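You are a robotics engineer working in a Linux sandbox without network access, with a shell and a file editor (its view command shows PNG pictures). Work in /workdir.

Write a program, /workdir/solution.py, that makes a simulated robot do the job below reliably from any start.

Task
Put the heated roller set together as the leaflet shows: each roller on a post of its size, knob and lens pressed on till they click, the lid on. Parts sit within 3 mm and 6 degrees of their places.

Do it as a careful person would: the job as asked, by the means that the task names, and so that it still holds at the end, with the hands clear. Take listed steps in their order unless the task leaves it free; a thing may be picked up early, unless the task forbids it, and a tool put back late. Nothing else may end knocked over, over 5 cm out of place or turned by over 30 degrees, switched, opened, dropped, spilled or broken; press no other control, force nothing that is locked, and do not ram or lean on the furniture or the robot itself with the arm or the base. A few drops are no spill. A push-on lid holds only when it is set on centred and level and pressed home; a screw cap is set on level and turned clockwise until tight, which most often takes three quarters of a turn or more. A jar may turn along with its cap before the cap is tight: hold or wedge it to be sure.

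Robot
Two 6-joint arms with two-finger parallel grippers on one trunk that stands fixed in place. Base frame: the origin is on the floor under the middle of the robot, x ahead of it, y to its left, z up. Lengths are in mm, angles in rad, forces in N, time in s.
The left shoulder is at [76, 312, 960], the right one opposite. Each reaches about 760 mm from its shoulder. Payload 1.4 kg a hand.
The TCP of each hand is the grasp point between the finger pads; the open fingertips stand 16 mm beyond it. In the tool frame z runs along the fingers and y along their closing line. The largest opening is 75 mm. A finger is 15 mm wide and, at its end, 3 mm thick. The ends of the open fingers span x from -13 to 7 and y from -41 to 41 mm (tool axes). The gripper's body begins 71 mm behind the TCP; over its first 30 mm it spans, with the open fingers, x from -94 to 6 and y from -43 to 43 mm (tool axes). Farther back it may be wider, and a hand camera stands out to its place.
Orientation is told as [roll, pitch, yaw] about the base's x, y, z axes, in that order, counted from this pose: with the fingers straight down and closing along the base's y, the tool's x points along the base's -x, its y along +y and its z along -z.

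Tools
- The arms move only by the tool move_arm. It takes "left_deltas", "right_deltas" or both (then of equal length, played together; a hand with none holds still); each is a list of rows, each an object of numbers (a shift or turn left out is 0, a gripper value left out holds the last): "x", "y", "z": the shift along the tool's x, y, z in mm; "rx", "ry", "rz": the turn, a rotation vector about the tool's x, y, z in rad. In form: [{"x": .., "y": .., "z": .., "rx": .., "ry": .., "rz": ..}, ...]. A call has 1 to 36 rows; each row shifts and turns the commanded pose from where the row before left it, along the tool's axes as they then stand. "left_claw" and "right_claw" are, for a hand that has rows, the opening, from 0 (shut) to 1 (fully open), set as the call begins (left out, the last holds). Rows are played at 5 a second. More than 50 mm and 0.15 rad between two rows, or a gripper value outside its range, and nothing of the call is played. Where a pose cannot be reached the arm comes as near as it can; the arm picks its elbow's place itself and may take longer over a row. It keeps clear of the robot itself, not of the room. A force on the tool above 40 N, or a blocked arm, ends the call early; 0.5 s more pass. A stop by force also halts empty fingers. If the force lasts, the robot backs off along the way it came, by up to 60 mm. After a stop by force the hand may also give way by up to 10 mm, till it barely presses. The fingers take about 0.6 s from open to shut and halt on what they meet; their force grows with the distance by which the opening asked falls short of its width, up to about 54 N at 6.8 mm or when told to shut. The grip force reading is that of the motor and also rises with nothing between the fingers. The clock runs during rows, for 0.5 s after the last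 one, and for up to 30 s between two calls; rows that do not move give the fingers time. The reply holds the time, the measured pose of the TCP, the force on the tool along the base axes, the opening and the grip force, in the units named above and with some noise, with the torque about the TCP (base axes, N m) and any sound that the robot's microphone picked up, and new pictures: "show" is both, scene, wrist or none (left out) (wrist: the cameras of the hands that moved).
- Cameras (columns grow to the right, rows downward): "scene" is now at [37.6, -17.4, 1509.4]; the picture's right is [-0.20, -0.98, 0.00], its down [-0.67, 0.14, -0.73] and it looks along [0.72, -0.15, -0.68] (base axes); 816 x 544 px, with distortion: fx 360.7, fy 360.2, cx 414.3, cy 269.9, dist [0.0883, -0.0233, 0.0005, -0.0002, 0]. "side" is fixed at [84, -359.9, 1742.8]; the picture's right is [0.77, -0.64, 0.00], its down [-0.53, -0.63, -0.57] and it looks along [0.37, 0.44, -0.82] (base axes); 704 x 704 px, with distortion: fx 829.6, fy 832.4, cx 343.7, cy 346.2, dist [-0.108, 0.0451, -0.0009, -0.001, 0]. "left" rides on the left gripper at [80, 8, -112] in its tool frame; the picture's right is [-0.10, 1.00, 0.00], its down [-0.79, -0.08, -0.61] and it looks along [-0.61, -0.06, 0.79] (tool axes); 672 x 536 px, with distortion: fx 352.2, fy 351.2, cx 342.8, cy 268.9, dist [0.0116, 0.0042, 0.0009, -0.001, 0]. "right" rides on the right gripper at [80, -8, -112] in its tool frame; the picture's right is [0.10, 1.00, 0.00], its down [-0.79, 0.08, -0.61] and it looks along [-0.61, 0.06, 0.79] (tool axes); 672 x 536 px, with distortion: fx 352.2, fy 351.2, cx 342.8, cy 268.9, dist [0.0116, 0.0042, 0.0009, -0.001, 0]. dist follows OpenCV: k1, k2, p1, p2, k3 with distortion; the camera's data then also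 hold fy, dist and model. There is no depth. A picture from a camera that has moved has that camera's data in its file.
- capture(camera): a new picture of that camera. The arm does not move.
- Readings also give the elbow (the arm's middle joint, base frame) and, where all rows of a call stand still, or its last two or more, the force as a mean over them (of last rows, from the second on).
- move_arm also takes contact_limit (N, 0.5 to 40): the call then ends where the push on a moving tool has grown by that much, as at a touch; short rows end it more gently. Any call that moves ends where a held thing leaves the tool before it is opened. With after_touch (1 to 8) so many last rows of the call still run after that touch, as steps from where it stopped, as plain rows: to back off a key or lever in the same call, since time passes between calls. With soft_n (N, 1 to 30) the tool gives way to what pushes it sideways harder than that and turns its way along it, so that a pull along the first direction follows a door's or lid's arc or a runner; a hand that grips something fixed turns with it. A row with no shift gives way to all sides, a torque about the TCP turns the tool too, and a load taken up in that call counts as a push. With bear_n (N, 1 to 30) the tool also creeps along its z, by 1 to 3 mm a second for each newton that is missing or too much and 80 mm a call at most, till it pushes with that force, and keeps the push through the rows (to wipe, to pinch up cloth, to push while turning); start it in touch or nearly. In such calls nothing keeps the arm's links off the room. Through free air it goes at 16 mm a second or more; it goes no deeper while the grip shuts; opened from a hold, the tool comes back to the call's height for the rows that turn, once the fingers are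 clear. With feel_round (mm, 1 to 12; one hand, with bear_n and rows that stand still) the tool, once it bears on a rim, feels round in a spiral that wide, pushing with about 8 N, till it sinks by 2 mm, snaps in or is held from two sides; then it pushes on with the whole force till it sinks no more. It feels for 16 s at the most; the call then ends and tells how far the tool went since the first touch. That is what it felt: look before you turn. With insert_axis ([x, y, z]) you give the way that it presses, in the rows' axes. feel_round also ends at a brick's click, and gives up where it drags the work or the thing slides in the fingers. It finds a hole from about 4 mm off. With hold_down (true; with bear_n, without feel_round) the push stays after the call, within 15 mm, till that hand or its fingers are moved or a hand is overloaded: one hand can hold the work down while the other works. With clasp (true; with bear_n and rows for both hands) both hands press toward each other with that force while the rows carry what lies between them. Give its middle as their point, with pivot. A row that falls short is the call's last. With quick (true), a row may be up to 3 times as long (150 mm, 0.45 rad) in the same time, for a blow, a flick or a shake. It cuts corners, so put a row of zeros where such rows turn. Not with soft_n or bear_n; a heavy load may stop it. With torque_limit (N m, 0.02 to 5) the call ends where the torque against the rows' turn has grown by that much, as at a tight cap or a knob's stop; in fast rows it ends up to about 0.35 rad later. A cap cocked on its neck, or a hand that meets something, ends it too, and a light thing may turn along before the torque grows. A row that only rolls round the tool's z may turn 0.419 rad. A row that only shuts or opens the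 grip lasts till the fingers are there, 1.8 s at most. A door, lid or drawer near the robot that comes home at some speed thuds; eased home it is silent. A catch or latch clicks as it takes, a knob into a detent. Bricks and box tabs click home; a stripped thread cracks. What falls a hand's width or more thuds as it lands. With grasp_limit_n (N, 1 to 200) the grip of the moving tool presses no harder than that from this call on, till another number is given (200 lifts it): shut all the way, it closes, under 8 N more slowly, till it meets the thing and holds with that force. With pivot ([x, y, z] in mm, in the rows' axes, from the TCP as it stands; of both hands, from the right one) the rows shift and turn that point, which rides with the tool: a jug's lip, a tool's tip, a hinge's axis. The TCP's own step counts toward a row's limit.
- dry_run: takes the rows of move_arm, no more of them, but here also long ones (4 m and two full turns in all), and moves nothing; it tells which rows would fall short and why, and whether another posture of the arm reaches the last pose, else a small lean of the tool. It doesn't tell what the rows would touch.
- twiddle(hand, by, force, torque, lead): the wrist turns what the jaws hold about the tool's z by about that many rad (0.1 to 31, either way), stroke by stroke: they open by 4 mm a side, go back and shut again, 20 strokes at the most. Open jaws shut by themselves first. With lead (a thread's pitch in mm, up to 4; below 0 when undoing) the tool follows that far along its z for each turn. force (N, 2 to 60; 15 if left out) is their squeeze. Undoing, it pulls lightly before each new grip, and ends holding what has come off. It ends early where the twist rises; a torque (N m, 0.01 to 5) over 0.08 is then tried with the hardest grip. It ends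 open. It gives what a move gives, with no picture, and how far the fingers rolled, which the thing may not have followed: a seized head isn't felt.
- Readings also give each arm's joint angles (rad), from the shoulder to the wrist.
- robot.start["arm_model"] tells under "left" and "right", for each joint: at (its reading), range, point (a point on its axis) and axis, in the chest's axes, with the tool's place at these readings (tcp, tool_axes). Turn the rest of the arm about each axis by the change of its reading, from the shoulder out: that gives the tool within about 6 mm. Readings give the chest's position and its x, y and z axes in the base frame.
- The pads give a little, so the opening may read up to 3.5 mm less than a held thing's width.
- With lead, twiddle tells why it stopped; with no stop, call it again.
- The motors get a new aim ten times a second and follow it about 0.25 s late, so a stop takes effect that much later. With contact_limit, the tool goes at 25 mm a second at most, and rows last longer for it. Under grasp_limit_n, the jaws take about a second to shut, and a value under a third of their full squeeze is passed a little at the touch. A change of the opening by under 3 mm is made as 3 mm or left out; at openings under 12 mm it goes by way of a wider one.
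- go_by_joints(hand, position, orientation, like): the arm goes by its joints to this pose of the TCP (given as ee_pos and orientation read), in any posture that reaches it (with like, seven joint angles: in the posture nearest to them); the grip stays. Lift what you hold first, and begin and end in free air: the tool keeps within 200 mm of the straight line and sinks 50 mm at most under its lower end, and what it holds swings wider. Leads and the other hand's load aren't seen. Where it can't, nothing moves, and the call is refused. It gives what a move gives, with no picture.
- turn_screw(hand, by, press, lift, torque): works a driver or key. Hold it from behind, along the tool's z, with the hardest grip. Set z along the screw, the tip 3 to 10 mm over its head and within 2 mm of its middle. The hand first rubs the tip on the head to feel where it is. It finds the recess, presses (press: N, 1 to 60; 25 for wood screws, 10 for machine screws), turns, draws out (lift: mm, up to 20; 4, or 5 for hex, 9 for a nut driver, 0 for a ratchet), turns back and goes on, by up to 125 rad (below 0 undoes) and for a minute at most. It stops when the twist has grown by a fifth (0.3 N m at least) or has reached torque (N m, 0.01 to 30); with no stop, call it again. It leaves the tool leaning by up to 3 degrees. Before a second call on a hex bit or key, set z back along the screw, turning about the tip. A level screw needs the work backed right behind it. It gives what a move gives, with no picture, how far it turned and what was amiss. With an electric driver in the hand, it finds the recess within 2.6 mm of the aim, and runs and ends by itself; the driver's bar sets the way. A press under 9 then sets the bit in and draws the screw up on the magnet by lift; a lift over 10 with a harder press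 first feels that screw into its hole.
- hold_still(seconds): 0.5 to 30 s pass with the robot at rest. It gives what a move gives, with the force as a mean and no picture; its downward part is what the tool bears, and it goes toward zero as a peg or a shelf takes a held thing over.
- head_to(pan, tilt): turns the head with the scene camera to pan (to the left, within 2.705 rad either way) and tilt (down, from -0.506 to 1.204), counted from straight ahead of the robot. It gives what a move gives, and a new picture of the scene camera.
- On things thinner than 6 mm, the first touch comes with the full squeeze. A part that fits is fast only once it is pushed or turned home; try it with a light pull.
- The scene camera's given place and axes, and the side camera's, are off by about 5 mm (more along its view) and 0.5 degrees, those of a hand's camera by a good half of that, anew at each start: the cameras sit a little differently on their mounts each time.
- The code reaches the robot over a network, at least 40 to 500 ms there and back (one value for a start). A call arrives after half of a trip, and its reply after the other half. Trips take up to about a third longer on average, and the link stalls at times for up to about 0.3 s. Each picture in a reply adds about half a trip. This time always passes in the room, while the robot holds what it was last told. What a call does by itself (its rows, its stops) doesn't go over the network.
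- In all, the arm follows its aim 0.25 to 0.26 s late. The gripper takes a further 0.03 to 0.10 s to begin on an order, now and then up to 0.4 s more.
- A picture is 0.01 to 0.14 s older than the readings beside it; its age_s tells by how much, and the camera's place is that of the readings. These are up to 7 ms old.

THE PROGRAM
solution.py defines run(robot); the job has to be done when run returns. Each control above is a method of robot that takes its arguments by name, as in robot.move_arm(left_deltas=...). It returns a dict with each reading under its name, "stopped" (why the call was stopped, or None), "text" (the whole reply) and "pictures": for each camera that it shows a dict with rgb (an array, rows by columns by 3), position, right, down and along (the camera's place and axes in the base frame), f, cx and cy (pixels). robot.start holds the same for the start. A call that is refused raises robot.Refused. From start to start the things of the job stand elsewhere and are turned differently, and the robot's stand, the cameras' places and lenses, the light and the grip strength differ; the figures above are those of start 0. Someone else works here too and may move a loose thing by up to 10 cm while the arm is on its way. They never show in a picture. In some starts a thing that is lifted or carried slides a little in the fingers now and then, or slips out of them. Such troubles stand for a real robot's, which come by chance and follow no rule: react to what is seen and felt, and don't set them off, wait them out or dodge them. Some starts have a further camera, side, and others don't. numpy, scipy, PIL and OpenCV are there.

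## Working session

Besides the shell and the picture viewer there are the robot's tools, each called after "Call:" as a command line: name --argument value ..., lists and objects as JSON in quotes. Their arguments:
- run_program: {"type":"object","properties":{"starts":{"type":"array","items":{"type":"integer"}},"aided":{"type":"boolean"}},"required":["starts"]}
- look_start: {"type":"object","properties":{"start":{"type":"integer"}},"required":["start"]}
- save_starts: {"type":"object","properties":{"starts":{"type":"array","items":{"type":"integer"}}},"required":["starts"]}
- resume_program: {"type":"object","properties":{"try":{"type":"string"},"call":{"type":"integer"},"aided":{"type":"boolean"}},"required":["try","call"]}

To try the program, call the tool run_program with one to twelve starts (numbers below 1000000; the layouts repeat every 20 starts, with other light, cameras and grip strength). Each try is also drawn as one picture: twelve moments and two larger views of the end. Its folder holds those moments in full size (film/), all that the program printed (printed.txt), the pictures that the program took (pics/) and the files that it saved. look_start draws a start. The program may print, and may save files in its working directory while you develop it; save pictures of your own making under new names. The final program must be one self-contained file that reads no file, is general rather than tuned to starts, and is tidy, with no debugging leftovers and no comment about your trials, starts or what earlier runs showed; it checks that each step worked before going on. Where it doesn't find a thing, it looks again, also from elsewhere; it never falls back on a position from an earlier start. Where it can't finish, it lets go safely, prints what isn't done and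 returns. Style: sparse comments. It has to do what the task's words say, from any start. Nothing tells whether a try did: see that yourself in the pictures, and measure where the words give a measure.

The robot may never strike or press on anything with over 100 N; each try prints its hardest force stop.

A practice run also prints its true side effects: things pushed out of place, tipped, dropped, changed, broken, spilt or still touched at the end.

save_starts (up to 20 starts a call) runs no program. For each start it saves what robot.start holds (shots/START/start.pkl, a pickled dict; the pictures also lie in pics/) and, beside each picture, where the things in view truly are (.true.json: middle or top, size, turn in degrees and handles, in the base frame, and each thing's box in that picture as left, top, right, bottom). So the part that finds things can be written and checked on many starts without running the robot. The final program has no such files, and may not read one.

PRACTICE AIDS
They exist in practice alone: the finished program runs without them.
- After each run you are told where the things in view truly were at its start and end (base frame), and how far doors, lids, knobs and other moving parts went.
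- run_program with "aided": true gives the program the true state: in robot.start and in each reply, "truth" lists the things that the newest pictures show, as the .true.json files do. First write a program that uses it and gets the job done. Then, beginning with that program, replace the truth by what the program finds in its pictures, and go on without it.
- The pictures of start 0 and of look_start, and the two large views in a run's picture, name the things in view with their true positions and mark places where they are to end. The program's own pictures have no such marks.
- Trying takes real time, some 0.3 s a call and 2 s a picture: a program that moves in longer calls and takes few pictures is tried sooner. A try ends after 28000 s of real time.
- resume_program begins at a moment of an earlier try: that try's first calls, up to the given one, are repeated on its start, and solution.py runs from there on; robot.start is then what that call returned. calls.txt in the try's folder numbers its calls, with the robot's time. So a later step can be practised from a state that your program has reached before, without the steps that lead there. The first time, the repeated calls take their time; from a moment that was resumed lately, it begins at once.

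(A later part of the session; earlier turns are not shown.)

View /workdir/v/scene_0.jpg

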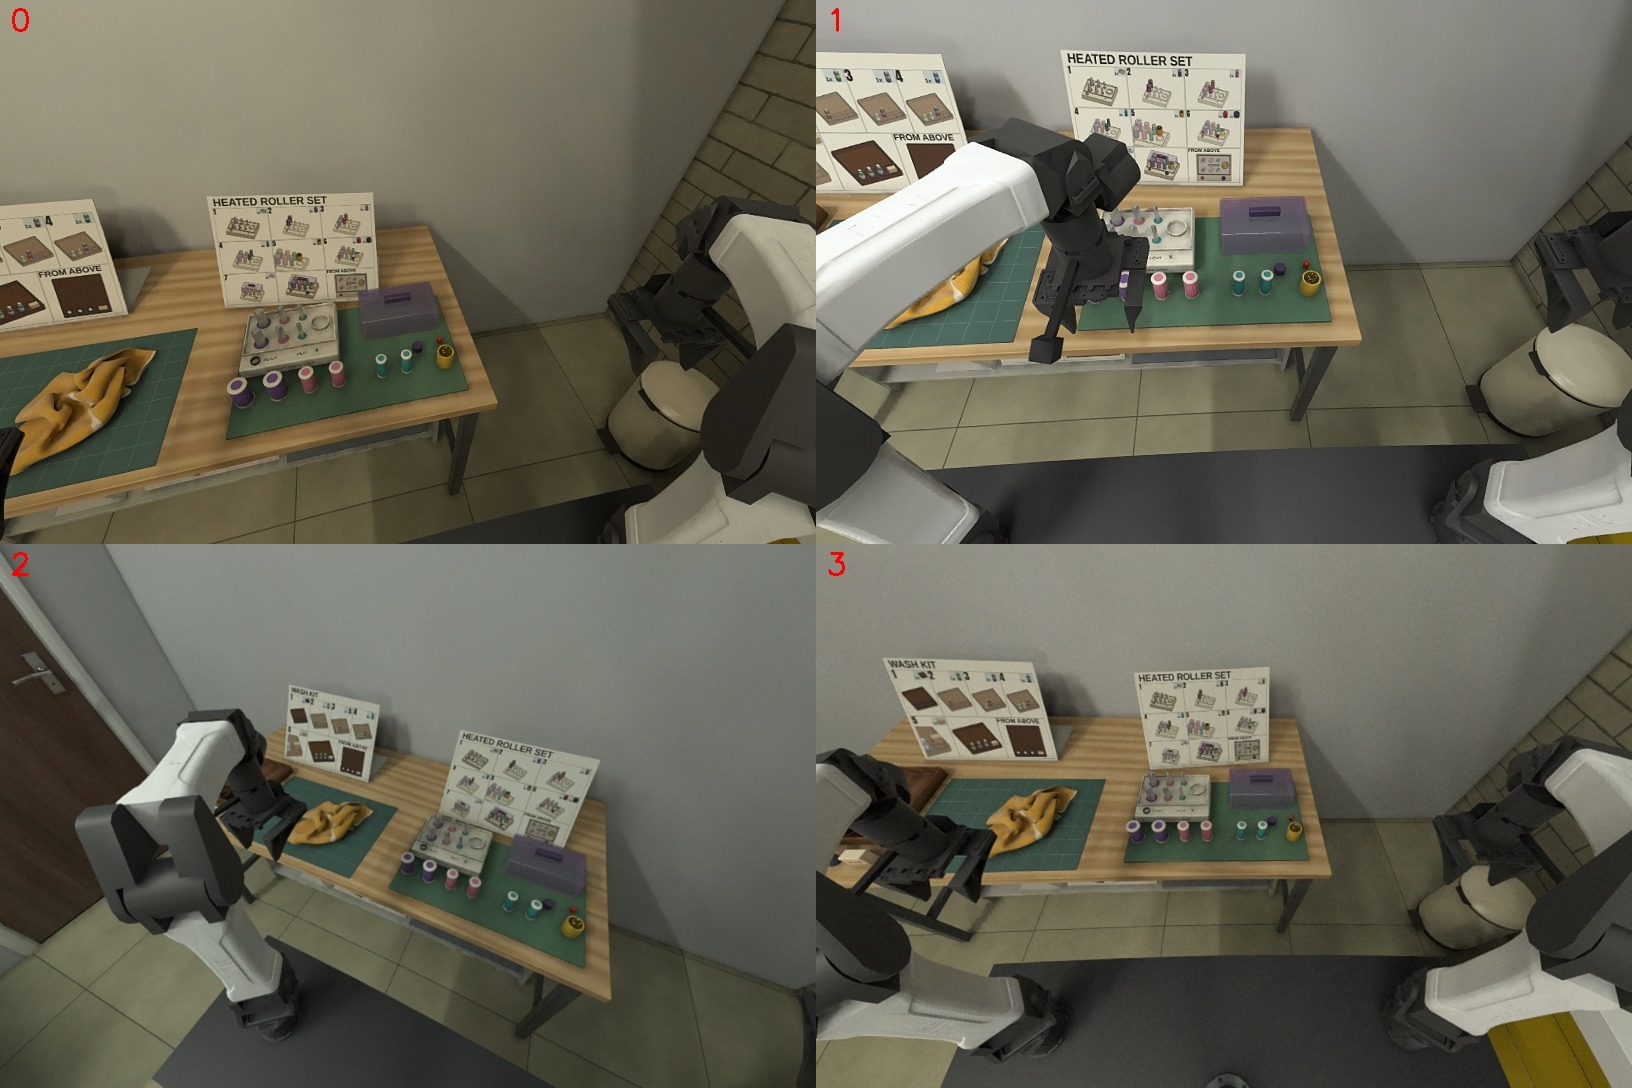

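View /workdir/v/side_4.jpg

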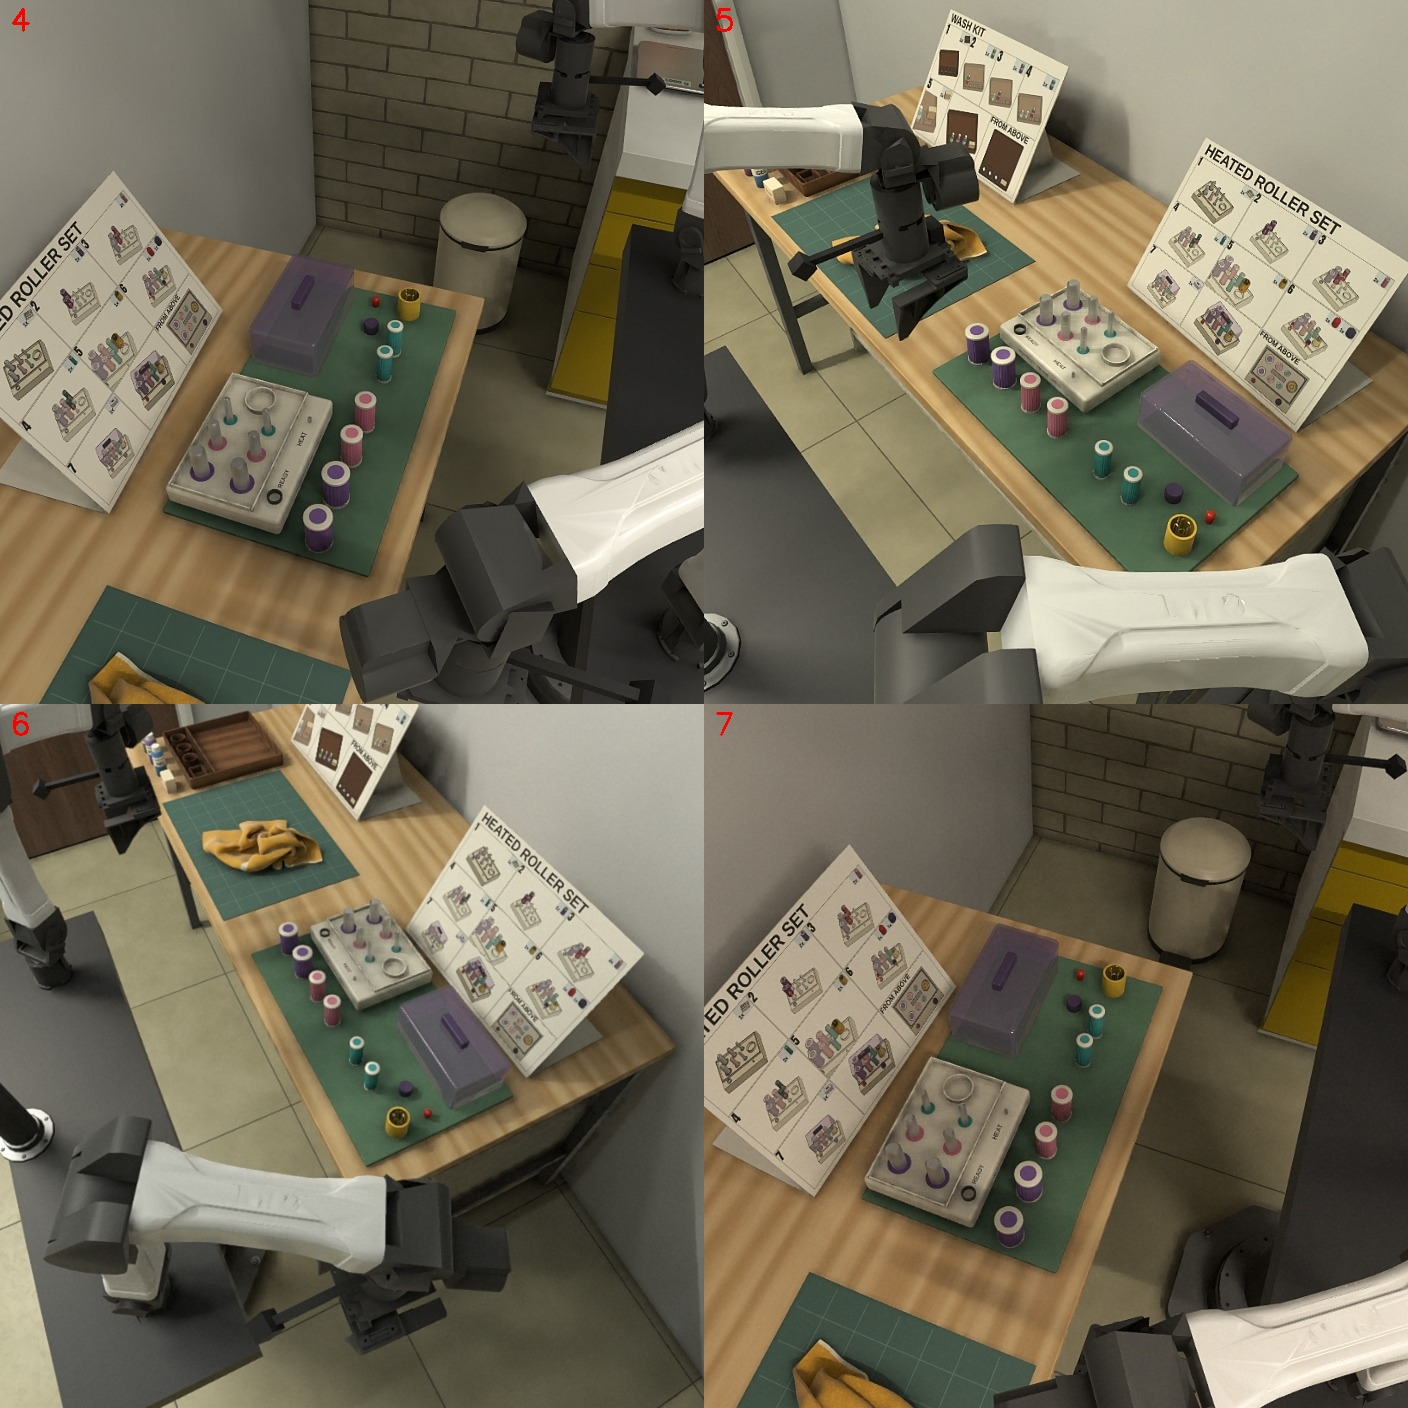

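```bash
cd /workdir; cat shots/1/pics/000_scene.true.json; echo; cat shots/1/pics/000_side.true.json
```

```text
{"time_s": 0.0, "things": [{"name": "large roller", "centre": [503.0, 257.0, 779.0], "size": [38.0, 38.0, 63.0], "yaw": 180.0, "tilt": 0, "foot_top_z": [748.0, 811.0], "box": [272, 300, 288, 304]}, {"name": "large roller", "centre": [503.0, 187.0, 779.0], "size": [38.0, 38.0, 63.0], "yaw": 180.0, "tilt": 0, "foot_top_z": [748.0, 811.0], "box": [303, 271, 313, 301]}, {"name": "medium roller", "centre": [503.0, 119.0, 779.0], "size": [31.0, 31.0, 63.0], "yaw": 180.0, "tilt": 0, "foot_top_z": [748.0, 811.0], "box": [335, 271, 354, 301]}, {"name": "medium roller", "centre": [503.0, 55.0, 779.0], "size": [31.0, 31.0, 63.0], "yaw": 180.0, "tilt": 0, "foot_top_z": [748.0, 811.0], "box": [366, 271, 384, 299]}, {"name": "small roller", "centre": [503.0, -45.0, 779.0], "size": [25.0, 25.0, 63.0], "yaw": 180.0, "tilt": 0, "foot_top_z": [748.0, 811.0], "box": [417, 271, 429, 296]}, {"name": "small roller", "centre": [503.0, -103.0, 779.0], "size": [25.0, 25.0, 63.0], "yaw": 180.0, "tilt": 0, "foot_top_z": [748.0, 811.0], "box": [443, 270, 457, 296]}, {"name": "pin cup", "centre": [503.0, -197.0, 774.0], "size": [38.0, 38.0, 53.0], "yaw": 180.0, "tilt": 0, "foot_top_z": [748.0, 801.0], "box": [483, 271, 505, 297]}, {"name": "roller lid", "centre": [661.0, -110.0, 793.0], "size": [200.0, 114.0, 90.0], "yaw": -90.0, "tilt": 0, "foot_top_z": [748.0, 838.0], "box": [403, 196, 495, 255]}, {"name": "heat knob", "centre": [553.0, -140.0, 757.0], "size": [26.0, 26.0, 18.0], "yaw": 180.0, "tilt": 0, "foot_top_z": [748.0, 766.0], "box": [457, 263, 470, 276]}, {"name": "lamp lens", "centre": [563.0, -200.0, 758.0], "size": [14.0, 14.0, 20.0], "yaw": 180.0, "tilt": 0, "foot_top_z": [748.0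, 767.0], "box": [486, 261, 494, 269]}, {"name": "green work board", "centre": [575.0, 25.0, 744.0], "size": [520.0, 300.0, 8.0], "yaw": -90.0, "tilt": 0, "foot_top_z": [740.0, 748.0], "box": [261, 214, 516, 331]}, {"name": "roller heater", "centre": [638.0, 160.0, 791.0], "size": [220.0, 168.0, 86.0], "yaw": -90.0, "tilt": 0, "foot_top_z": [748.0, 834.0], "box": [284, 204, 379, 274]}]}
{"time_s": 0.0, "things": [{"name": "large roller", "centre": [503.0, 257.0, 779.0], "size": [38.0, 38.0, 63.0], "yaw": 180.0, "tilt": 0, "foot_top_z": [748.0, 811.0], "box": [313, 484, 343, 532]}, {"name": "large roller", "centre": [503.0, 187.0, 779.0], "size": [38.0, 38.0, 63.0], "yaw": 180.0, "tilt": 0, "foot_top_z": [748.0, 811.0], "box": [343, 446, 371, 492]}, {"name": "medium roller", "centre": [503.0, 119.0, 779.0], "size": [31.0, 31.0, 63.0], "yaw": 180.0, "tilt": 0, "foot_top_z": [748.0, 811.0], "box": [370, 414, 393, 456]}, {"name": "medium roller", "centre": [503.0, 55.0, 779.0], "size": [31.0, 31.0, 63.0], "yaw": 180.0, "tilt": 0, "foot_top_z": [748.0, 811.0], "box": [391, 384, 415, 425]}, {"name": "small roller", "centre": [503.0, -45.0, 779.0], "size": [25.0, 25.0, 63.0], "yaw": 180.0, "tilt": 0, "foot_top_z": [748.0, 811.0], "box": [423, 343, 443, 380]}, {"name": "small roller", "centre": [503.0, -103.0, 779.0], "size": [25.0, 25.0, 63.0], "yaw": 180.0, "tilt": 0, "foot_top_z": [748.0, 811.0], "box": [442, 321, 460, 357]}, {"name": "pin cup", "centre": [503.0, -197.0, 774.0], "size": [38.0, 38.0, 53.0], "yaw": 180.0, "tilt": 0, "foot_top_z": [748.0, 801.0], "box": [461, 291, 486, 324]}, {"name": "roller lid", "centre": [661.0, -110.0, 793.0], "size": [200.0, 114.0, 90.0], "yaw": -90.0, "tilt": 0, "foot_top_z": [748.0, 838.0], "box": [310, 241, 426, 360]}, {"name": "heat knob",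 "centre": [553.0, -140.0, 757.0], "size": [26.0, 26.0, 18.0], "yaw": 180.0, "tilt": 0, "foot_top_z": [748.0, 766.0], "box": [423, 314, 440, 331]}, {"name": "lamp lens", "centre": [563.0, -200.0, 758.0], "size": [14.0, 14.0, 20.0], "yaw": 180.0, "tilt": 0, "foot_top_z": [748.0, 767.0], "box": [438, 294, 447, 305]}, {"name": "green work board", "centre": [575.0, 25.0, 744.0], "size": [520.0, 300.0, 8.0], "yaw": -90.0, "tilt": 0, "foot_top_z": [740.0, 748.0], "box": [194, 261, 491, 564]}, {"name": "roller heater", "centre": [638.0, 160.0, 791.0], "size": [220.0, 168.0, 86.0], "yaw": -90.0, "tilt": 0, "foot_top_z": [748.0, 834.0], "box": [199, 342, 373, 503]}]}
```

```bash
mkdir -p /workdir/dev && cd /workdir/dev && cat > kin.py <<'EOF'
import numpy as np, pickle
from scipy.spatial.transform import Rotation as Rot
from scipy.optimize import least_squares
R0=np.diag([-1.,1,-1])
def rpy(o): return Rot.from_euler('xyz',o).as_matrix()@R0
def to_rpy(R): return Rot.from_matrix(R@R0).as_euler('xyz')
def rv(v): return Rot.from_rotvec(v).as_matrix()
class Kin:
    def __init__(s,start,hand):
        m=start['arm_model'][hand]
        s.at=np.array(m['at']);s.rng=np.array(m['range']);s.pt=np.array(m['point'])+start['chest position'];s.ax=np.array(m['axis'])
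        s.tcp=np.array(m['tcp'])+start['chest position'];s.R=np.array(m['tool_axes']).T
        s.idx=[0,1,3,4,5,6]
    def fk(s,q,pts=False):
        R=np.eye(3);t=np.zeros(3);P=[];A=[]
        for i in s.idx:
            P.append(R@s.pt[i]+t);A.append(R@s.ax[i])
            Q=rv(s.ax[i]/np.linalg.norm(s.ax[i])*(q[i]-s.at[i]))
            t=t+R@(s.pt[i]-Q@s.pt[i]);R=R@Q
        if pts: return R@s.tcp+t,R@s.R,np.array(P),np.array(A)
        return R@s.tcp+t,R@s.R
    def ik(s,p,R,q0=None):
        q=(s.at if q0 is None else q0).copy()
        for it in range(80):
            a,B,P,A=s.fk(q,True)
            e=np.r_[p-a,200*Rot.from_matrix(R@B.T).as_rotvec()]
            if np.linalg.norm(e)<.05:break
            J=np.vstack([np.cross(A,a-P).T,200*A.T])
            d=np.linalg.solve(J.T@J+np.eye(6)*100,J.T@e)
            d*=min(1,.4/np.abs(d).max())
            q[s.idx]+=d;q=np.clip(q,s.rng[:,0],s.rng[:,1])
        return q,np.linalg.norm(e)
EOF
python3 -c "
from kin import *
d=pickle.load(open('../shots/0/start.pkl','rb'))
np.set_printoptions(precision=2,suppress=True,linewidth=150)
K={h:Kin(d,h) for h in ['left','right']}
for h in K:
  q=np.array([0,0,0,np.pi/2,np.pi/2,np.pi/2,0]);print(K[h].fk(q,True))
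T={'farL':(690,230,887),'farS':(690,135,887),'ring':(660,85,870),'knobS':(575,100,810),'lensS':(575,235,810),'lidOn':(660,160,940),'lidOn0':(660,160,868),'lid':(661,-110,830),'small':(503,-103,796),'cup':(503,-197,785),'knob':(553,-140,758),'lens':(563,-200,758)}
for n,p in T.items():
  for h,ay in [('left',300),('right',-300)]:
    az=np.arctan2(p[1]-ay,p[0]-60)
    out=[]
    for a in [az,0]:
      r=None
      for th in range(0,95,3):
        q,e=K[h].ik(np.array(p,float),rpy([0,-np.radians(th),a]))
        if e<.5 and q[3]>0.3: r=th;break
      out.append(r)
    print(n,h,round(np.degrees(az)),out)
"

```

```text
(array([ 281.12,  300.04, 1044.03]), array([[-1.,  0.,  0.],
       [ 0.,  1.,  0.],
       [-0.,  0., -1.]]), array([[  60.2 ,  300.  ,  919.4 ],
       [  80.21,  299.91,  960.3 ],
       [  80.21,  299.97, 1224.25],
       [ 325.2 ,  299.92, 1284.32],
       [ 364.67,  300.01, 1210.32],
       [ 325.16,  299.94, 1175.02]]), array([[ 0.,  0., -1.],
       [ 0.,  1.,  0.],
       [ 0.,  1., -0.],
       [ 0.,  1., -0.],
       [ 1., -0., -0.],
       [-0., -0.,  1.]]))
(array([ 281.22, -300.02, 1044.01]), array([[-1.,  0., -0.],
       [-0.,  1., -0.],
       [ 0., -0., -1.]]), array([[  60.2 , -300.  ,  919.4 ],
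       [  80.2 , -299.95,  960.3 ],
       [  80.19, -300.02, 1224.25],
       [ 325.27, -299.98, 1284.3 ],
       [ 364.69, -299.95, 1210.27],
       [ 325.19, -300.01, 1175.  ]]), array([[ 0.,  0.,  1.],
       [-0.,  1.,  0.],
       [-0.,  1.,  0.],
       [-0.,  1., -0.],
       [-1., -0.,  0.],
       [-0., -0., -1.]]))
farL left -6 [42, 42]
farL right 40 [None, None]
farS left -15 [45, 45]
farS right 35 [81, None]
ring left -20 [39, 42]
ring right 33 [60, 69]
knobS left -21 [18, 18]
knobS right 38 [42, 51]
lensS left -7 [9, 9]
lensS right 46 [69, None]
lidOn left -13 [42, 42]
lidOn right 37 [78, None]
lidOn0 left -13 [36, 36]
lidOn0 right 37 [75, None]
lid left -34 [63, 81]
lid right 18 [36, 39]
small left -42 [27, 33]
small right 24 [0, 0]
cup left -48 [45, 63]
cup right 13 [0, 0]
knob left -42 [42, 54]
knob right 18 [9, 9]
lens left -45 [57, None]
lens right 11 [6, 6]
```

```bash
cd /workdir/dev && cat > e1.py <<'EOF'
import pickle
def run(robot):
    log=[]
    print(robot.start.get('truth'))
    def look(hand,p,o,name):
        try:
            r=robot.go_by_joints(hand=hand,position=p,orientation=o)
        except robot.Refused as e:
            print(name,'refused',e);return
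        r=robot.move_arm(**{hand+'_deltas':[{'x':0}]*3},show='wrist')
        print(name,r[hand+'_ee_pos'],r[hand+'_orientation'],r[hand+'_force'],r['clock'])
        log.append((name,hand,r))
        return r
    r=look('left',[450,250,1000],[0,-0.5,-0.2],'a')
    print(r['text']); print(r.keys())
    look('left',[620,130,1010],[0,-0.75,-0.3],'leaf')
    look('left',[690,120,1000],[0,-1.1,-0.3],'leaf2')
    look('left',[700,100,920],[0,-1.0,-0.35],'leaf3')
    look('left',[640,160,930],[0,-0.5,-0.2],'h1')
    look('left',[650,170,870],[0,-0.6,-0.2],'h2')
    look('left',[560,170,900],[0,-0.2,-0.2],'h3')
    look('left',[560,110,850],[0,-0.4,-0.3],'h4')
    look('left',[560,230,850],[0,-0.4,-0.1],'h5')
    look('left',[400,300,1000],[0,-0.4,0],'back')
    look('right',[450,-200,1000],[0,-0.3,0.2],'r0')
    look('right',[640,-110,900],[0,-0.6,0.3],'lid')
    look('right',[560,-170,850],[0,-0.2,0.2],'r1')
    look('right',[565,-180,800],[0,-0.5,0.2],'r2')
    look('right',[500,-100,850],[0,-0.6,0.4],'r3')
    look('right',[680,-60,960],[0,-1.1,0.4],'leaf4')
    pickle.dump(log,open('log.pkl','wb'))
EOF
cp e1.py ../solution.py
```

```text
(no output)
```

Call:
run_program --starts '[1]' --aided true

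```text
start 1: the program ran to its end; ended at 33 s after 30 calls; force stops 0; side effects: none; picture: runs/002_start1/film.png
truly, at the start (base frame, mm): large roller middle [503.0, 257.0, 779.0], turned 180.0 degrees; large roller middle [503.0, 187.0, 779.0], turned 180.0 degrees; medium roller middle [503.0, 119.0, 779.0], turned 180.0 degrees; medium roller middle [503.0, 55.0, 779.0], turned 180.0 degrees; small roller middle [503.0, -45.0, 779.0], turned 180.0 degrees; small roller middle [503.0, -103.0, 779.0], turned 180.0 degrees; pin cup middle [503.0, -197.0, 774.0], turned 180.0 degrees; roller lid middle [661.0, -110.0, 793.0], turned -90.0 degrees; heat knob middle [553.0, -140.0, 757.0], turned 180.0 degrees; lamp lens middle [563.0, -200.0, 758.0], turned 180.0 degrees; green work board middle [575.0, 25.0, 744.0], turned -90.0 degrees; roller heater middle [638.0, 160.0, 791.0], turned -90.0 degrees
truly, at the end (base frame, mm): large roller middle [503.0, 257.0, 779.0], turned 180.0 degrees; large roller middle [503.0, 187.0, 779.0], turned 180.0 degrees; medium roller middle [503.0, 119.0, 779.0], turned 180.0 degrees; medium roller middle [503.0, 55.0, 779.0], turned 180.0 degrees; small roller middle [503.0, -45.0, 779.0], turned 180.0 degrees; small roller middle [502.0, -104.0, 779.0], turned 176.0 degrees; pin cup middle [462.0, -144.0, 767.0], turned -151.0 degrees; roller lid middle [661.0, -110.0, 793.0], turned -90.0 degrees; heat knob middle [553.0, -140.0, 757.0], turned 180.0 degrees; lamp lens middle [563.0, -200.0, 758.0], turned 180.0 degrees; green work board middle [575.0, 25.0, 744.0], turned -90.0 degrees; roller heater middle [638.0, 160.0, 791.0], turned -90.0 degrees; roller leaflet middle [942.0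, 131.0, 873.0], turned -93.0 degrees; hair towel middle [576.0, 576.0, 763.0], its own corners [[556.0, 567.0, 745.0], [682.0, 479.0, 748.0], [667.0, 660.0, 745.0], [465.0, 712.0, 745.0]], 33% lying open
.0, 'tilt': 0, 'foot_top_z': [748.0, 834.0]}]
a [449.4, 252.8, 1002.9] [0.005, -0.495, -0.185] [0.5, -0.9, 1.9] 2.2
clock: 2.2
left_ee_pos: [449.4, 252.8, 1002.9]
left_orientation: [0.005, -0.495, -0.185]
left_force: [0.5, -0.9, 1.9]
left_mean force: [0.63, -0.12, 1.05]
left_ft_torque: [0.02, 0.03, -0.01]
left_opening: 74.9
left_grasp_force: 0.0
left_joint angles: [0.115, 0.171, 0.0, 1.581, 0.895, 1.543, -0.061]
left_elbow: [123.8, 292.1, 1220.0]
right_ee_pos: [272.1, -451.9, 1024.4]
right_orientation: [-0.012, 0.002, 0.0]
right_force: [-0.7, -0.3, 0.2]
right_mean force: [-0.09, 0.07, 0.05]
right_ft_torque: [-0.01, 0.0, -0.01]
right_opening: 74.9
right_grasp_force: 0.0
right_joint angles: [-0.529, 0.105, 0.0, 1.538, 1.494, 1.581, -0.529]
right_elbow: [100.9, -323.9, 1223.1]
left joints allow a turn about the tool's z of: [2.094, -2.094]
chest position: [-0.1, -0.2, 960.0]
chest axes: [[1.0, 0.0, 0.0], [0.0, 1.0, 0.0], [0.0, 0.0, 1.0]]
head pan, tilt: [-0.047, 0.953]
dict_keys(['stopped', 'text', 'clock', 'left_ee_pos', 'left_orientation', 'left_force', 'left_mean force', 'left_ft_torque', 'left_opening', 'left_grasp_force', 'left_joint angles', 'left_elbow', 'right_ee_pos', 'right_orientation', 'right_force', 'right_mean force', 'right_ft_torque', 'right_opening', 'right_grasp_force', 'right_joint angles', 'right_elbow', "left joints allow a turn about the tool's z of", 'chest position', 'chest axes', 'head pan, tilt', 'truth', 'pictures'])
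leaf [616.0, 129.0, 1014.2] [-0.002, -0.75, -0.316] [-4.4, 1.9, -1.6] 4.8
leaf2 [688.1, 117.8, 1003.8] [0.005, -1.098, -0.305] [2.5, -1.4, 0.6] 6.9
leaf3 [698.5, 106.0, 914.8] [0.003, -0.984, -0.332] [-2.3, 0.7, -1.1] 9.0
h1 refused it found no way there; nothing moved
h2 [652.6, 169.9, 879.2] [-0.005, -0.625, -0.206] [-3.6, 1.7, -0.2] 11.2
h3 refused it found no way there; nothing moved
h4 [562.0, 107.3, 838.1] [0.009, -0.393, -0.318] [5.2, -1.5, -0.7] 13.4
h5 [557.5, 232.6, 838.7] [0.009, -0.37, -0.094] [4.1, -1.1, -0.5] 15.5
back [404.9, 301.1, 1007.2] [0.005, -0.429, 0.007] [0.3, 0.5, -0.1] 17.9
r0 [443.4, -200.3, 1000.6] [0.005, -0.285, 0.21] [-1.8, -1.3, -1.0] 20.4
lid [626.0, -116.1, 861.3] [0.007, -0.501, 0.288] [3.5, 0.6, -0.5] 23.4
r1 [565.9, -169.2, 861.4] [0.0, -0.236, 0.209] [-0.2, 0.8, 0.1] 25.5
r2 [552.2, -177.2, 798.3] [0.012, -0.477, 0.197] [-2.7, -1.0, 0.1] 28.5
r3 [489.3, -100.4, 837.9] [0.011, -0.555, 0.4] [-0.9, -0.5, -1.2] 30.6
leaf4 [680.4, -59.5, 978.4] [0.002, -1.128, 0.39] [0.3, 0.6, 1.3] 33.0
```

```bash
cd /workdir/runs/002_start1; ls . pics; cat calls.txt | cut -c1-200 | head -8; head -c 1500 printed.txt
```

```text
.:
calls.txt
film
film.png
log.pkl
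pics
printed.txt
solution.py

pics:
000_left.json
000_left.png
000_right.json
000_right.png
000_scene.json
000_scene.png
000_side.json
000_side.png
002_left.json
002_left.png
004_left.json
004_left.png
007_left.json
007_left.png
009_left.json
009_left.png
012_left.json
012_left.png
016_left.json
016_left.png
018_left.json
018_left.png
021_left.json
021_left.png
023_right.json
023_right.png
025_right.json
025_right.png
028_right.json
028_right.png
030_right.json
030_right.png
033_right.json
033_right.png
035_right.json
035_right.png
1 1.1 s go_by_joints
2 2.2 s move_arm
3 3.6 s go_by_joints
4 4.8 s move_arm
5 5.8 s go_by_joints
6 6.9 s move_arm
7 7.8 s go_by_joints
8 9.0 s move_arm
[{'name': 'large roller', 'centre': [503.0, 257.0, 779.0], 'size': [38.0, 38.0, 63.0], 'yaw': 180.0, 'tilt': 0, 'foot_top_z': [748.0, 811.0]}, {'name': 'large roller', 'centre': [503.0, 187.0, 779.0], 'size': [38.0, 38.0, 63.0], 'yaw': 180.0, 'tilt': 0, 'foot_top_z': [748.0, 811.0]}, {'name': 'medium roller', 'centre': [503.0, 119.0, 779.0], 'size': [31.0, 31.0, 63.0], 'yaw': 180.0, 'tilt': 0, 'foot_top_z': [748.0, 811.0]}, {'name': 'medium roller', 'centre': [503.0, 55.0, 779.0], 'size': [31.0, 31.0, 63.0], 'yaw': 180.0, 'tilt': 0, 'foot_top_z': [748.0, 811.0]}, {'name': 'small roller', 'centre': [503.0, -45.0, 779.0], 'size': [25.0, 25.0, 63.0], 'yaw': 180.0, 'tilt': 0, 'foot_top_z': [748.0, 811.0]}, {'name': 'small roller', 'centre': [503.0, -103.0, 779.0], 'size': [25.0, 25.0, 63.0], 'yaw': 180.0, 'tilt': 0, 'foot_top_z': [748.0, 811.0]}, {'name': 'pin cup', 'centre': [503.0, -197.0, 774.0], 'size': [38.0, 38.0, 53.0], 'yaw': 180.0, 'tilt': 0, 'foot_top_z': [748.0, 801.0]}, {'name': 'roller lid', 'centre': [661.0, -110.0, 793.0], 'size': [200.0, 114.0, 90.0], 'yaw': -90.0, 'tilt': 0, 'foot_top_z':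 [748.0, 838.0]}, {'name': 'heat knob', 'centre': [553.0, -140.0, 757.0], 'size': [26.0, 26.0, 18.0], 'yaw': 180.0, 'tilt': 0, 'foot_top_z': [748.0, 766.0]}, {'name': 'lamp lens', 'centre': [563.0, -200.0, 758.0], 'size': [14.0, 14.0, 20.0], 'yaw': 180.0, 'tilt': 0, 'foot_top_z': [748.0, 767.0]}, {'name': 'green work board', 'centre': [575.0, 25.0, 744.0], 'size': [520.0, 300.0, 
```

View /workdir/runs/002_start1/film.png

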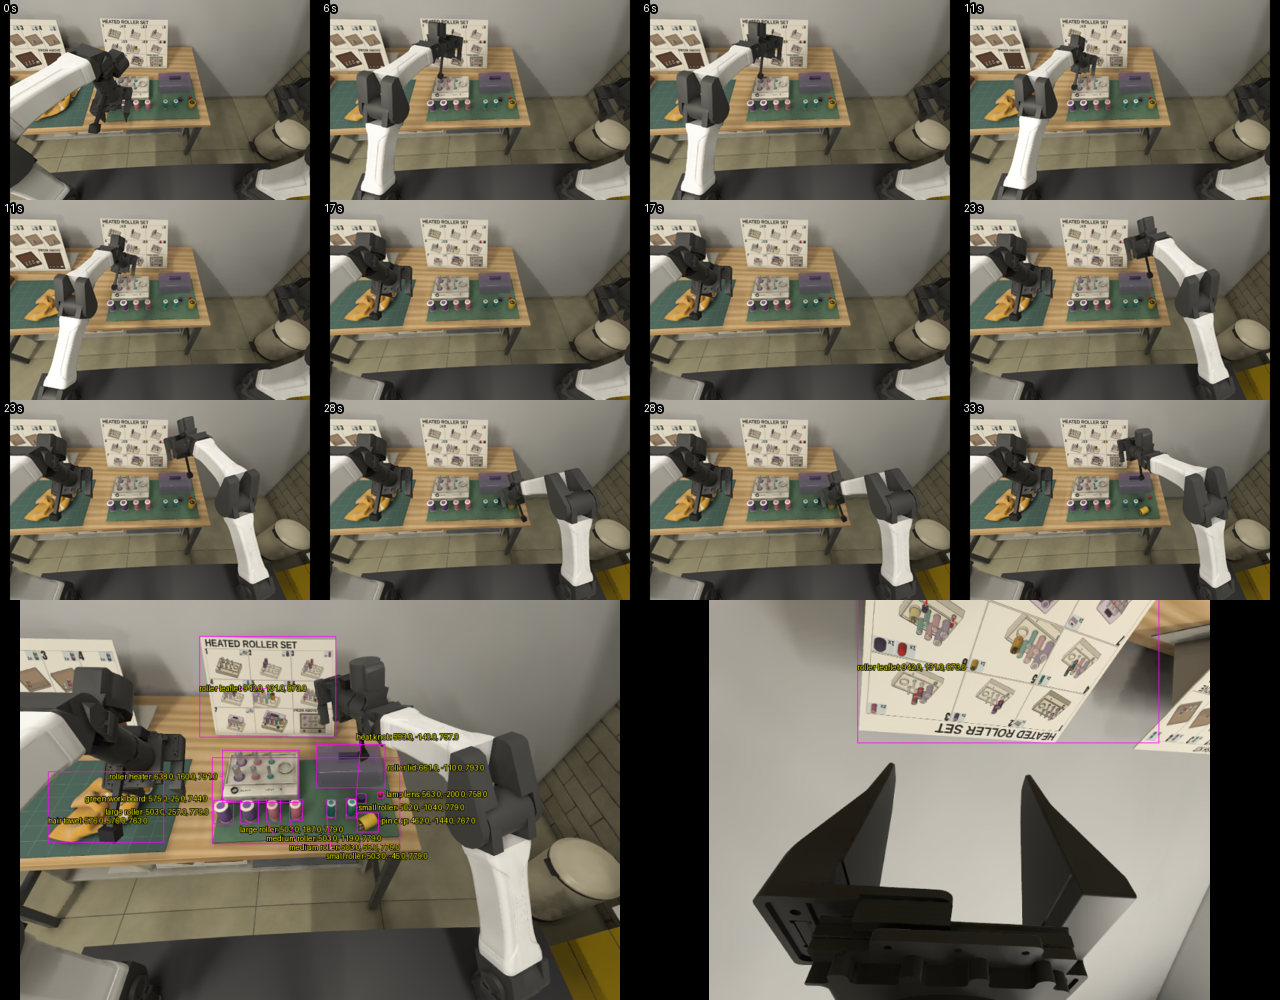

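```bash
cd /workdir/dev; cat > mont.py <<'EOF'
import sys,cv2,numpy as np
def mont(ims,out,cols=2,rot=False,labels=None):
    h=max(i.shape[0] for i in ims);w=max(i.shape[1] for i in ims)
    rows=(len(ims)+cols-1)//cols
    M=np.zeros((rows*h,cols*w,3),np.uint8)
    for k,i in enumerate(ims):
        if rot:i=i[::-1,::-1]
        i=np.ascontiguousarray(i)
        if labels: cv2.putText(i,str(labels[k]),(3,14),0,.5,(0,0,255),1)
        M[k//cols*h:k//cols*h+i.shape[0],k%cols*w:k%cols*w+i.shape[1]]=i
    cv2.imwrite(out,M,[1,93])
if __name__=='__main__':
    out=sys.argv[1];cols=int(sys.argv[2]);fs=sys.argv[3:]
    mont([cv2.imread(f) for f in fs],out,cols,True,[f.split('/')[-1] for f in fs])
EOF
P=../runs/002_start1/pics; python3 mont.py ../v/a.jpg 2 $P/004_left.png $P/009_left.png $P/012_left.png $P/016_left.png;  python3 mont.py ../v/b.jpg 2 $P/018_left.png $P/025_right.png $P/028_right.png $P/030_right.png
```

```text
(no output)
```

View /workdir/v/a.jpg

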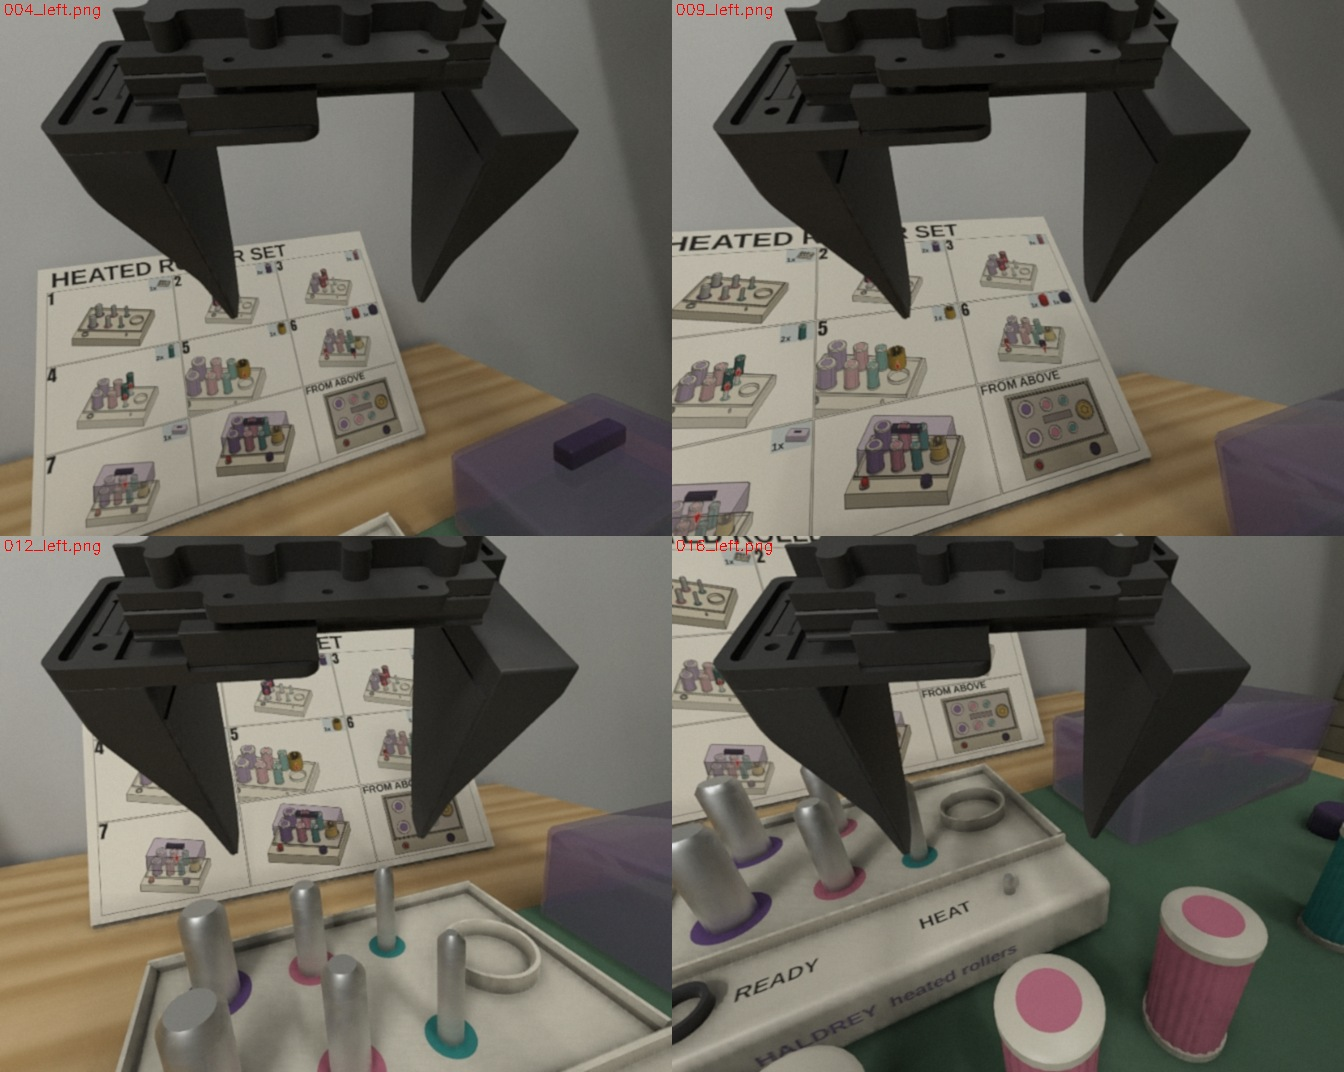

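View /workdir/v/b.jpg

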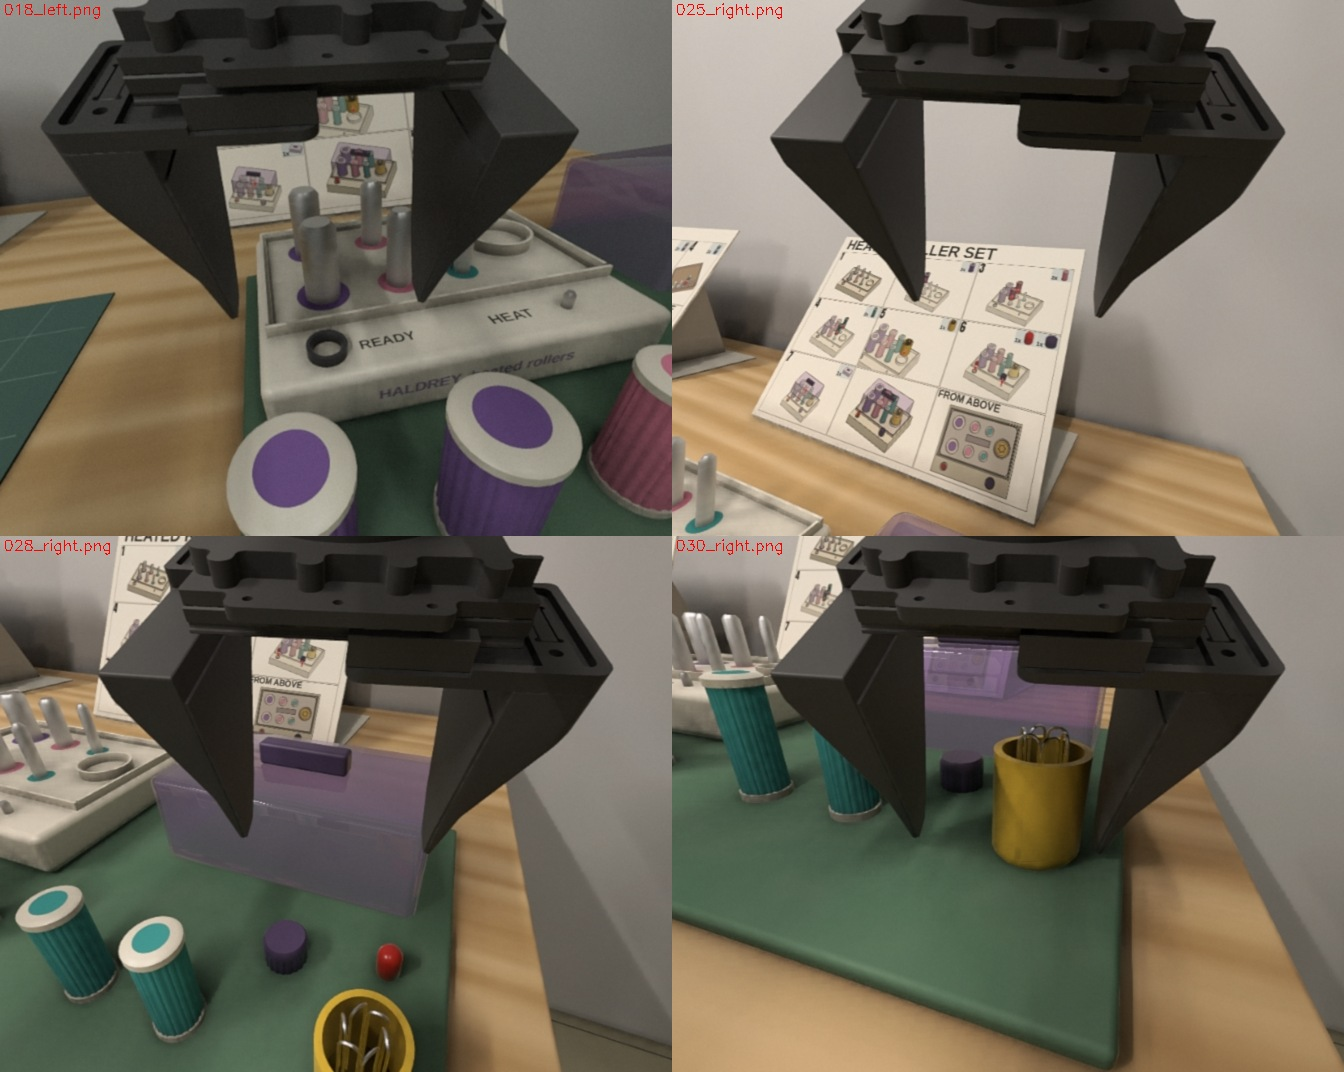

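```bash
cd /workdir/dev; cat > cam.py <<'EOF'
import numpy as np,cv2
def proj(p,X):
    X=np.asarray(X,float).reshape(-1,3)
    R=np.array([p['right'],p['down'],p['along']],float)
    c=(X-np.array(p['position']))@R.T
    K=np.array([[p['f'],0,p['cx']],[0,p['fy'],p['cy']],[0,0,1]])
    return cv2.projectPoints(c,np.zeros(3),np.zeros(3),K,np.array(p['dist'],float))[0][:,0]
EOF
python3 -c "
import pickle,numpy as np,cv2
from cam import *;from mont import mont
L=pickle.load(open('../runs/002_start1/log.pkl','rb'))
ims=[]
for n,h,r in L:
    p=r['pictures'][h]
    print(n,r[h+'_ee_pos'],p['position'],p['along'],p['age_s'],r['stopped'],r[h+'_joint angles'])
    if n in('lid','r1','r2','r3'):
        im=p['rgb'][:,:,::-1].copy()
        for X in [(503,-103,811),(503,-45,811),(553,-140,766),(563,-200,767),(503,-197,801),(661,-110,838)]:
            u=proj(p,X)[0];cv2.circle(im,(int(u[0]),int(u[1])),4,(0,0,255),2)
        ims.append(cv2.resize(im,None,fx=.7,fy=.7,interpolation=cv2.INTER_AREA))
mont(ims,'../v/a.jpg',2,True)
"; cat ../runs/002_start1/calls.txt | tail -14
```

```text
a [449.4, 252.8, 1002.9] [ 328.9  282.6 1062.8] [ 0.8858 -0.2232 -0.4069] 0.033 None [0.115, 0.171, 0.0, 1.581, 0.895, 1.543, -0.061]
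leaf [616.0, 129.0, 1014.2] [ 490.3  178.1 1040.9] [ 0.9167 -0.3653 -0.1624] 0.043 None [0.295, 0.799, 0.0, 0.705, 0.885, 1.553, -0.016]
leaf2 [688.1, 117.8, 1003.8] [560.7 165.4 983. ] [ 0.9198 -0.3479  0.1814] 0.015 None [0.278, 0.792, 0.0, 0.99, 0.26, 1.552, -0.012]
leaf3 [698.5, 106.0, 914.8] [570.6 157.6 909.8] [ 0.9232 -0.3782  0.0685] 0.043 None [0.288, 0.986, 0.0, 0.908, 0.264, 1.538, -0.024]
h2 [652.6, 169.9, 879.2] [526.9 204.5 922.5] [ 0.9231 -0.2571 -0.286 ] 0.026 None [0.216, 1.058, 0.0, 0.714, 0.745, 1.573, 0.009]
h4 [562.0, 107.3, 838.1] [453.  150.1 910.6] [ 0.8056 -0.3214 -0.4978] 0.041 None [0.372, 0.96, 0.0, 0.986, 0.801, 1.6, 0.049]
h5 [557.5, 232.6, 838.7] [443.4 249.9 913.8] [ 0.8448 -0.133  -0.5182] 0.02 None [0.14, 0.813, 0.0, 1.248, 0.71, 1.597, 0.042]
back [404.9, 301.1, 1007.2] [ 285.4  307.3 1075.1] [ 0.8832 -0.0484 -0.4665] 0.042 None [0.0, 0.051, 0.0, 1.679, 0.981, 1.58, 0.007]
r0 [443.4, -200.3, 1000.6] [ 339.7 -230.7 1085.5] [ 0.7746  0.2284 -0.5898] 0.02 None [0.253, 0.396, 0.0, 1.255, 1.206, 1.578, 0.042]
lid [626.0, -116.1, 861.3] [ 509.9 -159.3  920.7] [ 0.857   0.3217 -0.4024] 0.03 stopped in row 3 (right hand): the arm was blocked; the commanded pose is now the measured one [0.314, 1.272, 0.0, 0.318, 1.051, 1.576, 0.023]
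r1 [565.9, -169.2, 861.4] [ 466.3 -198.5  951.4] [ 0.7461  0.2191 -0.6287] 0.032 None [0.253, 1.138, 0.0, 0.534, 1.234, 1.581, 0.042]
r2 [552.2, -177.2, 798.3] [ 434.2 -210.1  860.8] [ 0.8723  0.2452 -0.423 ] 0.035 stopped in row 3 (right hand): the arm was blocked (hand on something outside); the commanded pose is now the measured one [0.244, 0.801, 0.0, 1.468, 0.394, 1.58, 0.042]
r3 [489.3, -100.4, 837.9] [ 376.2 -157.6  890.7] [ 0.8337  0.4251 -0.3525] 0.023 None [0.436, 0.564, 0.0, 1.731, 0.291, 1.58, 0.031]
leaf4 [680.4, -59.5, 978.4] [ 558.6 -118.1  954.2] [0.8795 0.4278 0.2087] 0.029 None [0.365, 0.834, 0.0, 1.04, 0.141, 1.546, -0.01]
15 16.7 s go_by_joints
16 17.9 s move_arm
17 19.2 s go_by_joints
18 20.4 s move_arm
19 21.7 s go_by_joints
20 23.4 s move_arm
21 24.3 s go_by_joints
22 25.5 s move_arm
23 26.8 s go_by_joints
24 28.5 s move_arm
25 29.5 s go_by_joints
26 30.6 s move_arm
27 31.8 s go_by_joints
28 33.0 s move_arm
```

View /workdir/v/a.jpg

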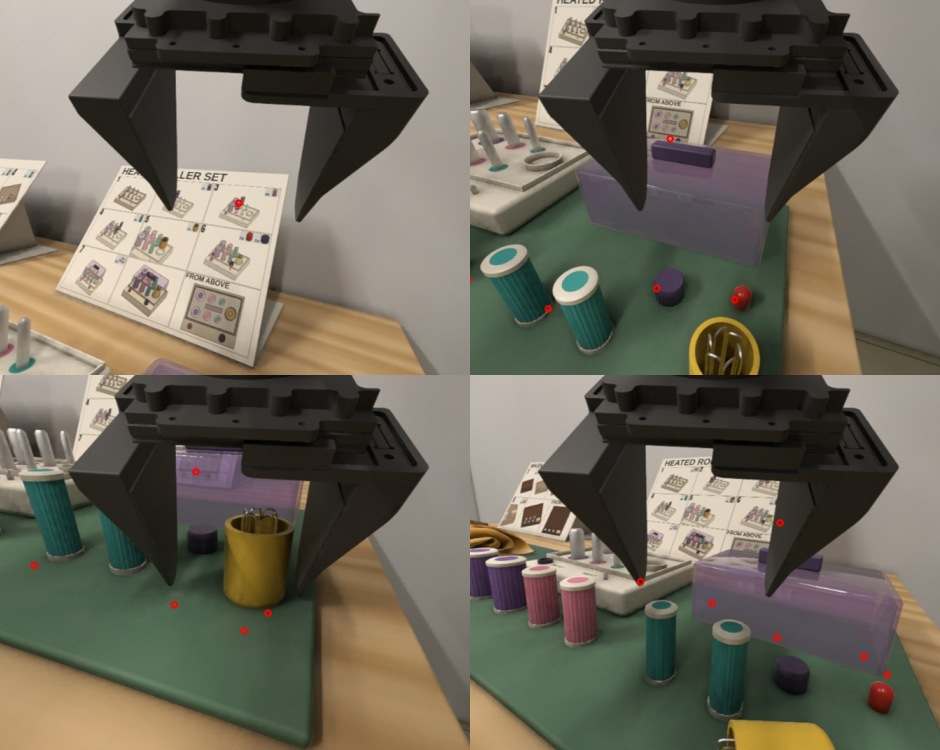

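```bash
cd /workdir/dev && cat > e2.py <<'EOF'
import pickle, numpy as np
def run(robot):
    log=[]
    def show(n,r,hand):
        print(n,r['clock'],r[hand+'_ee_pos'],r[hand+'_orientation'],r[hand+'_force'],r['stopped'],r[hand+'_joint angles'])
        log.append((n,hand,r))
    h='right'
    for p,o in [([450,-200,1000],[0,-0.3,0.2]),([600,-110,930],[0,-0.6,0.3]),([520,-120,900],[0,-0.4,0.3])]:
        r=robot.go_by_joints(hand=h,position=p,orientation=o);show('go',r,h);print(r['text'][:100])
        for i in range(6):
            r=robot.capture(camera=h);show('cap',r,h)
        r=robot.hold_still(seconds=2);show('hold',r,h)
        r=robot.capture(camera=h);show('cap',r,h)
    for d in [{'y':20},{'y':-20},{'z':-20},{'z':20},{'x':20},{'x':-20}]:
        r=robot.move_arm(right_deltas=[d]*2,show='wrist');show('mv'+str(d),r,h)
        for i in range(2):
            r=robot.capture(camera=h);show('cap',r,h)
    pickle.dump(log,open('log.pkl','wb'))
EOF
cp e2.py ../solution.py
```

```text
(no output)
```

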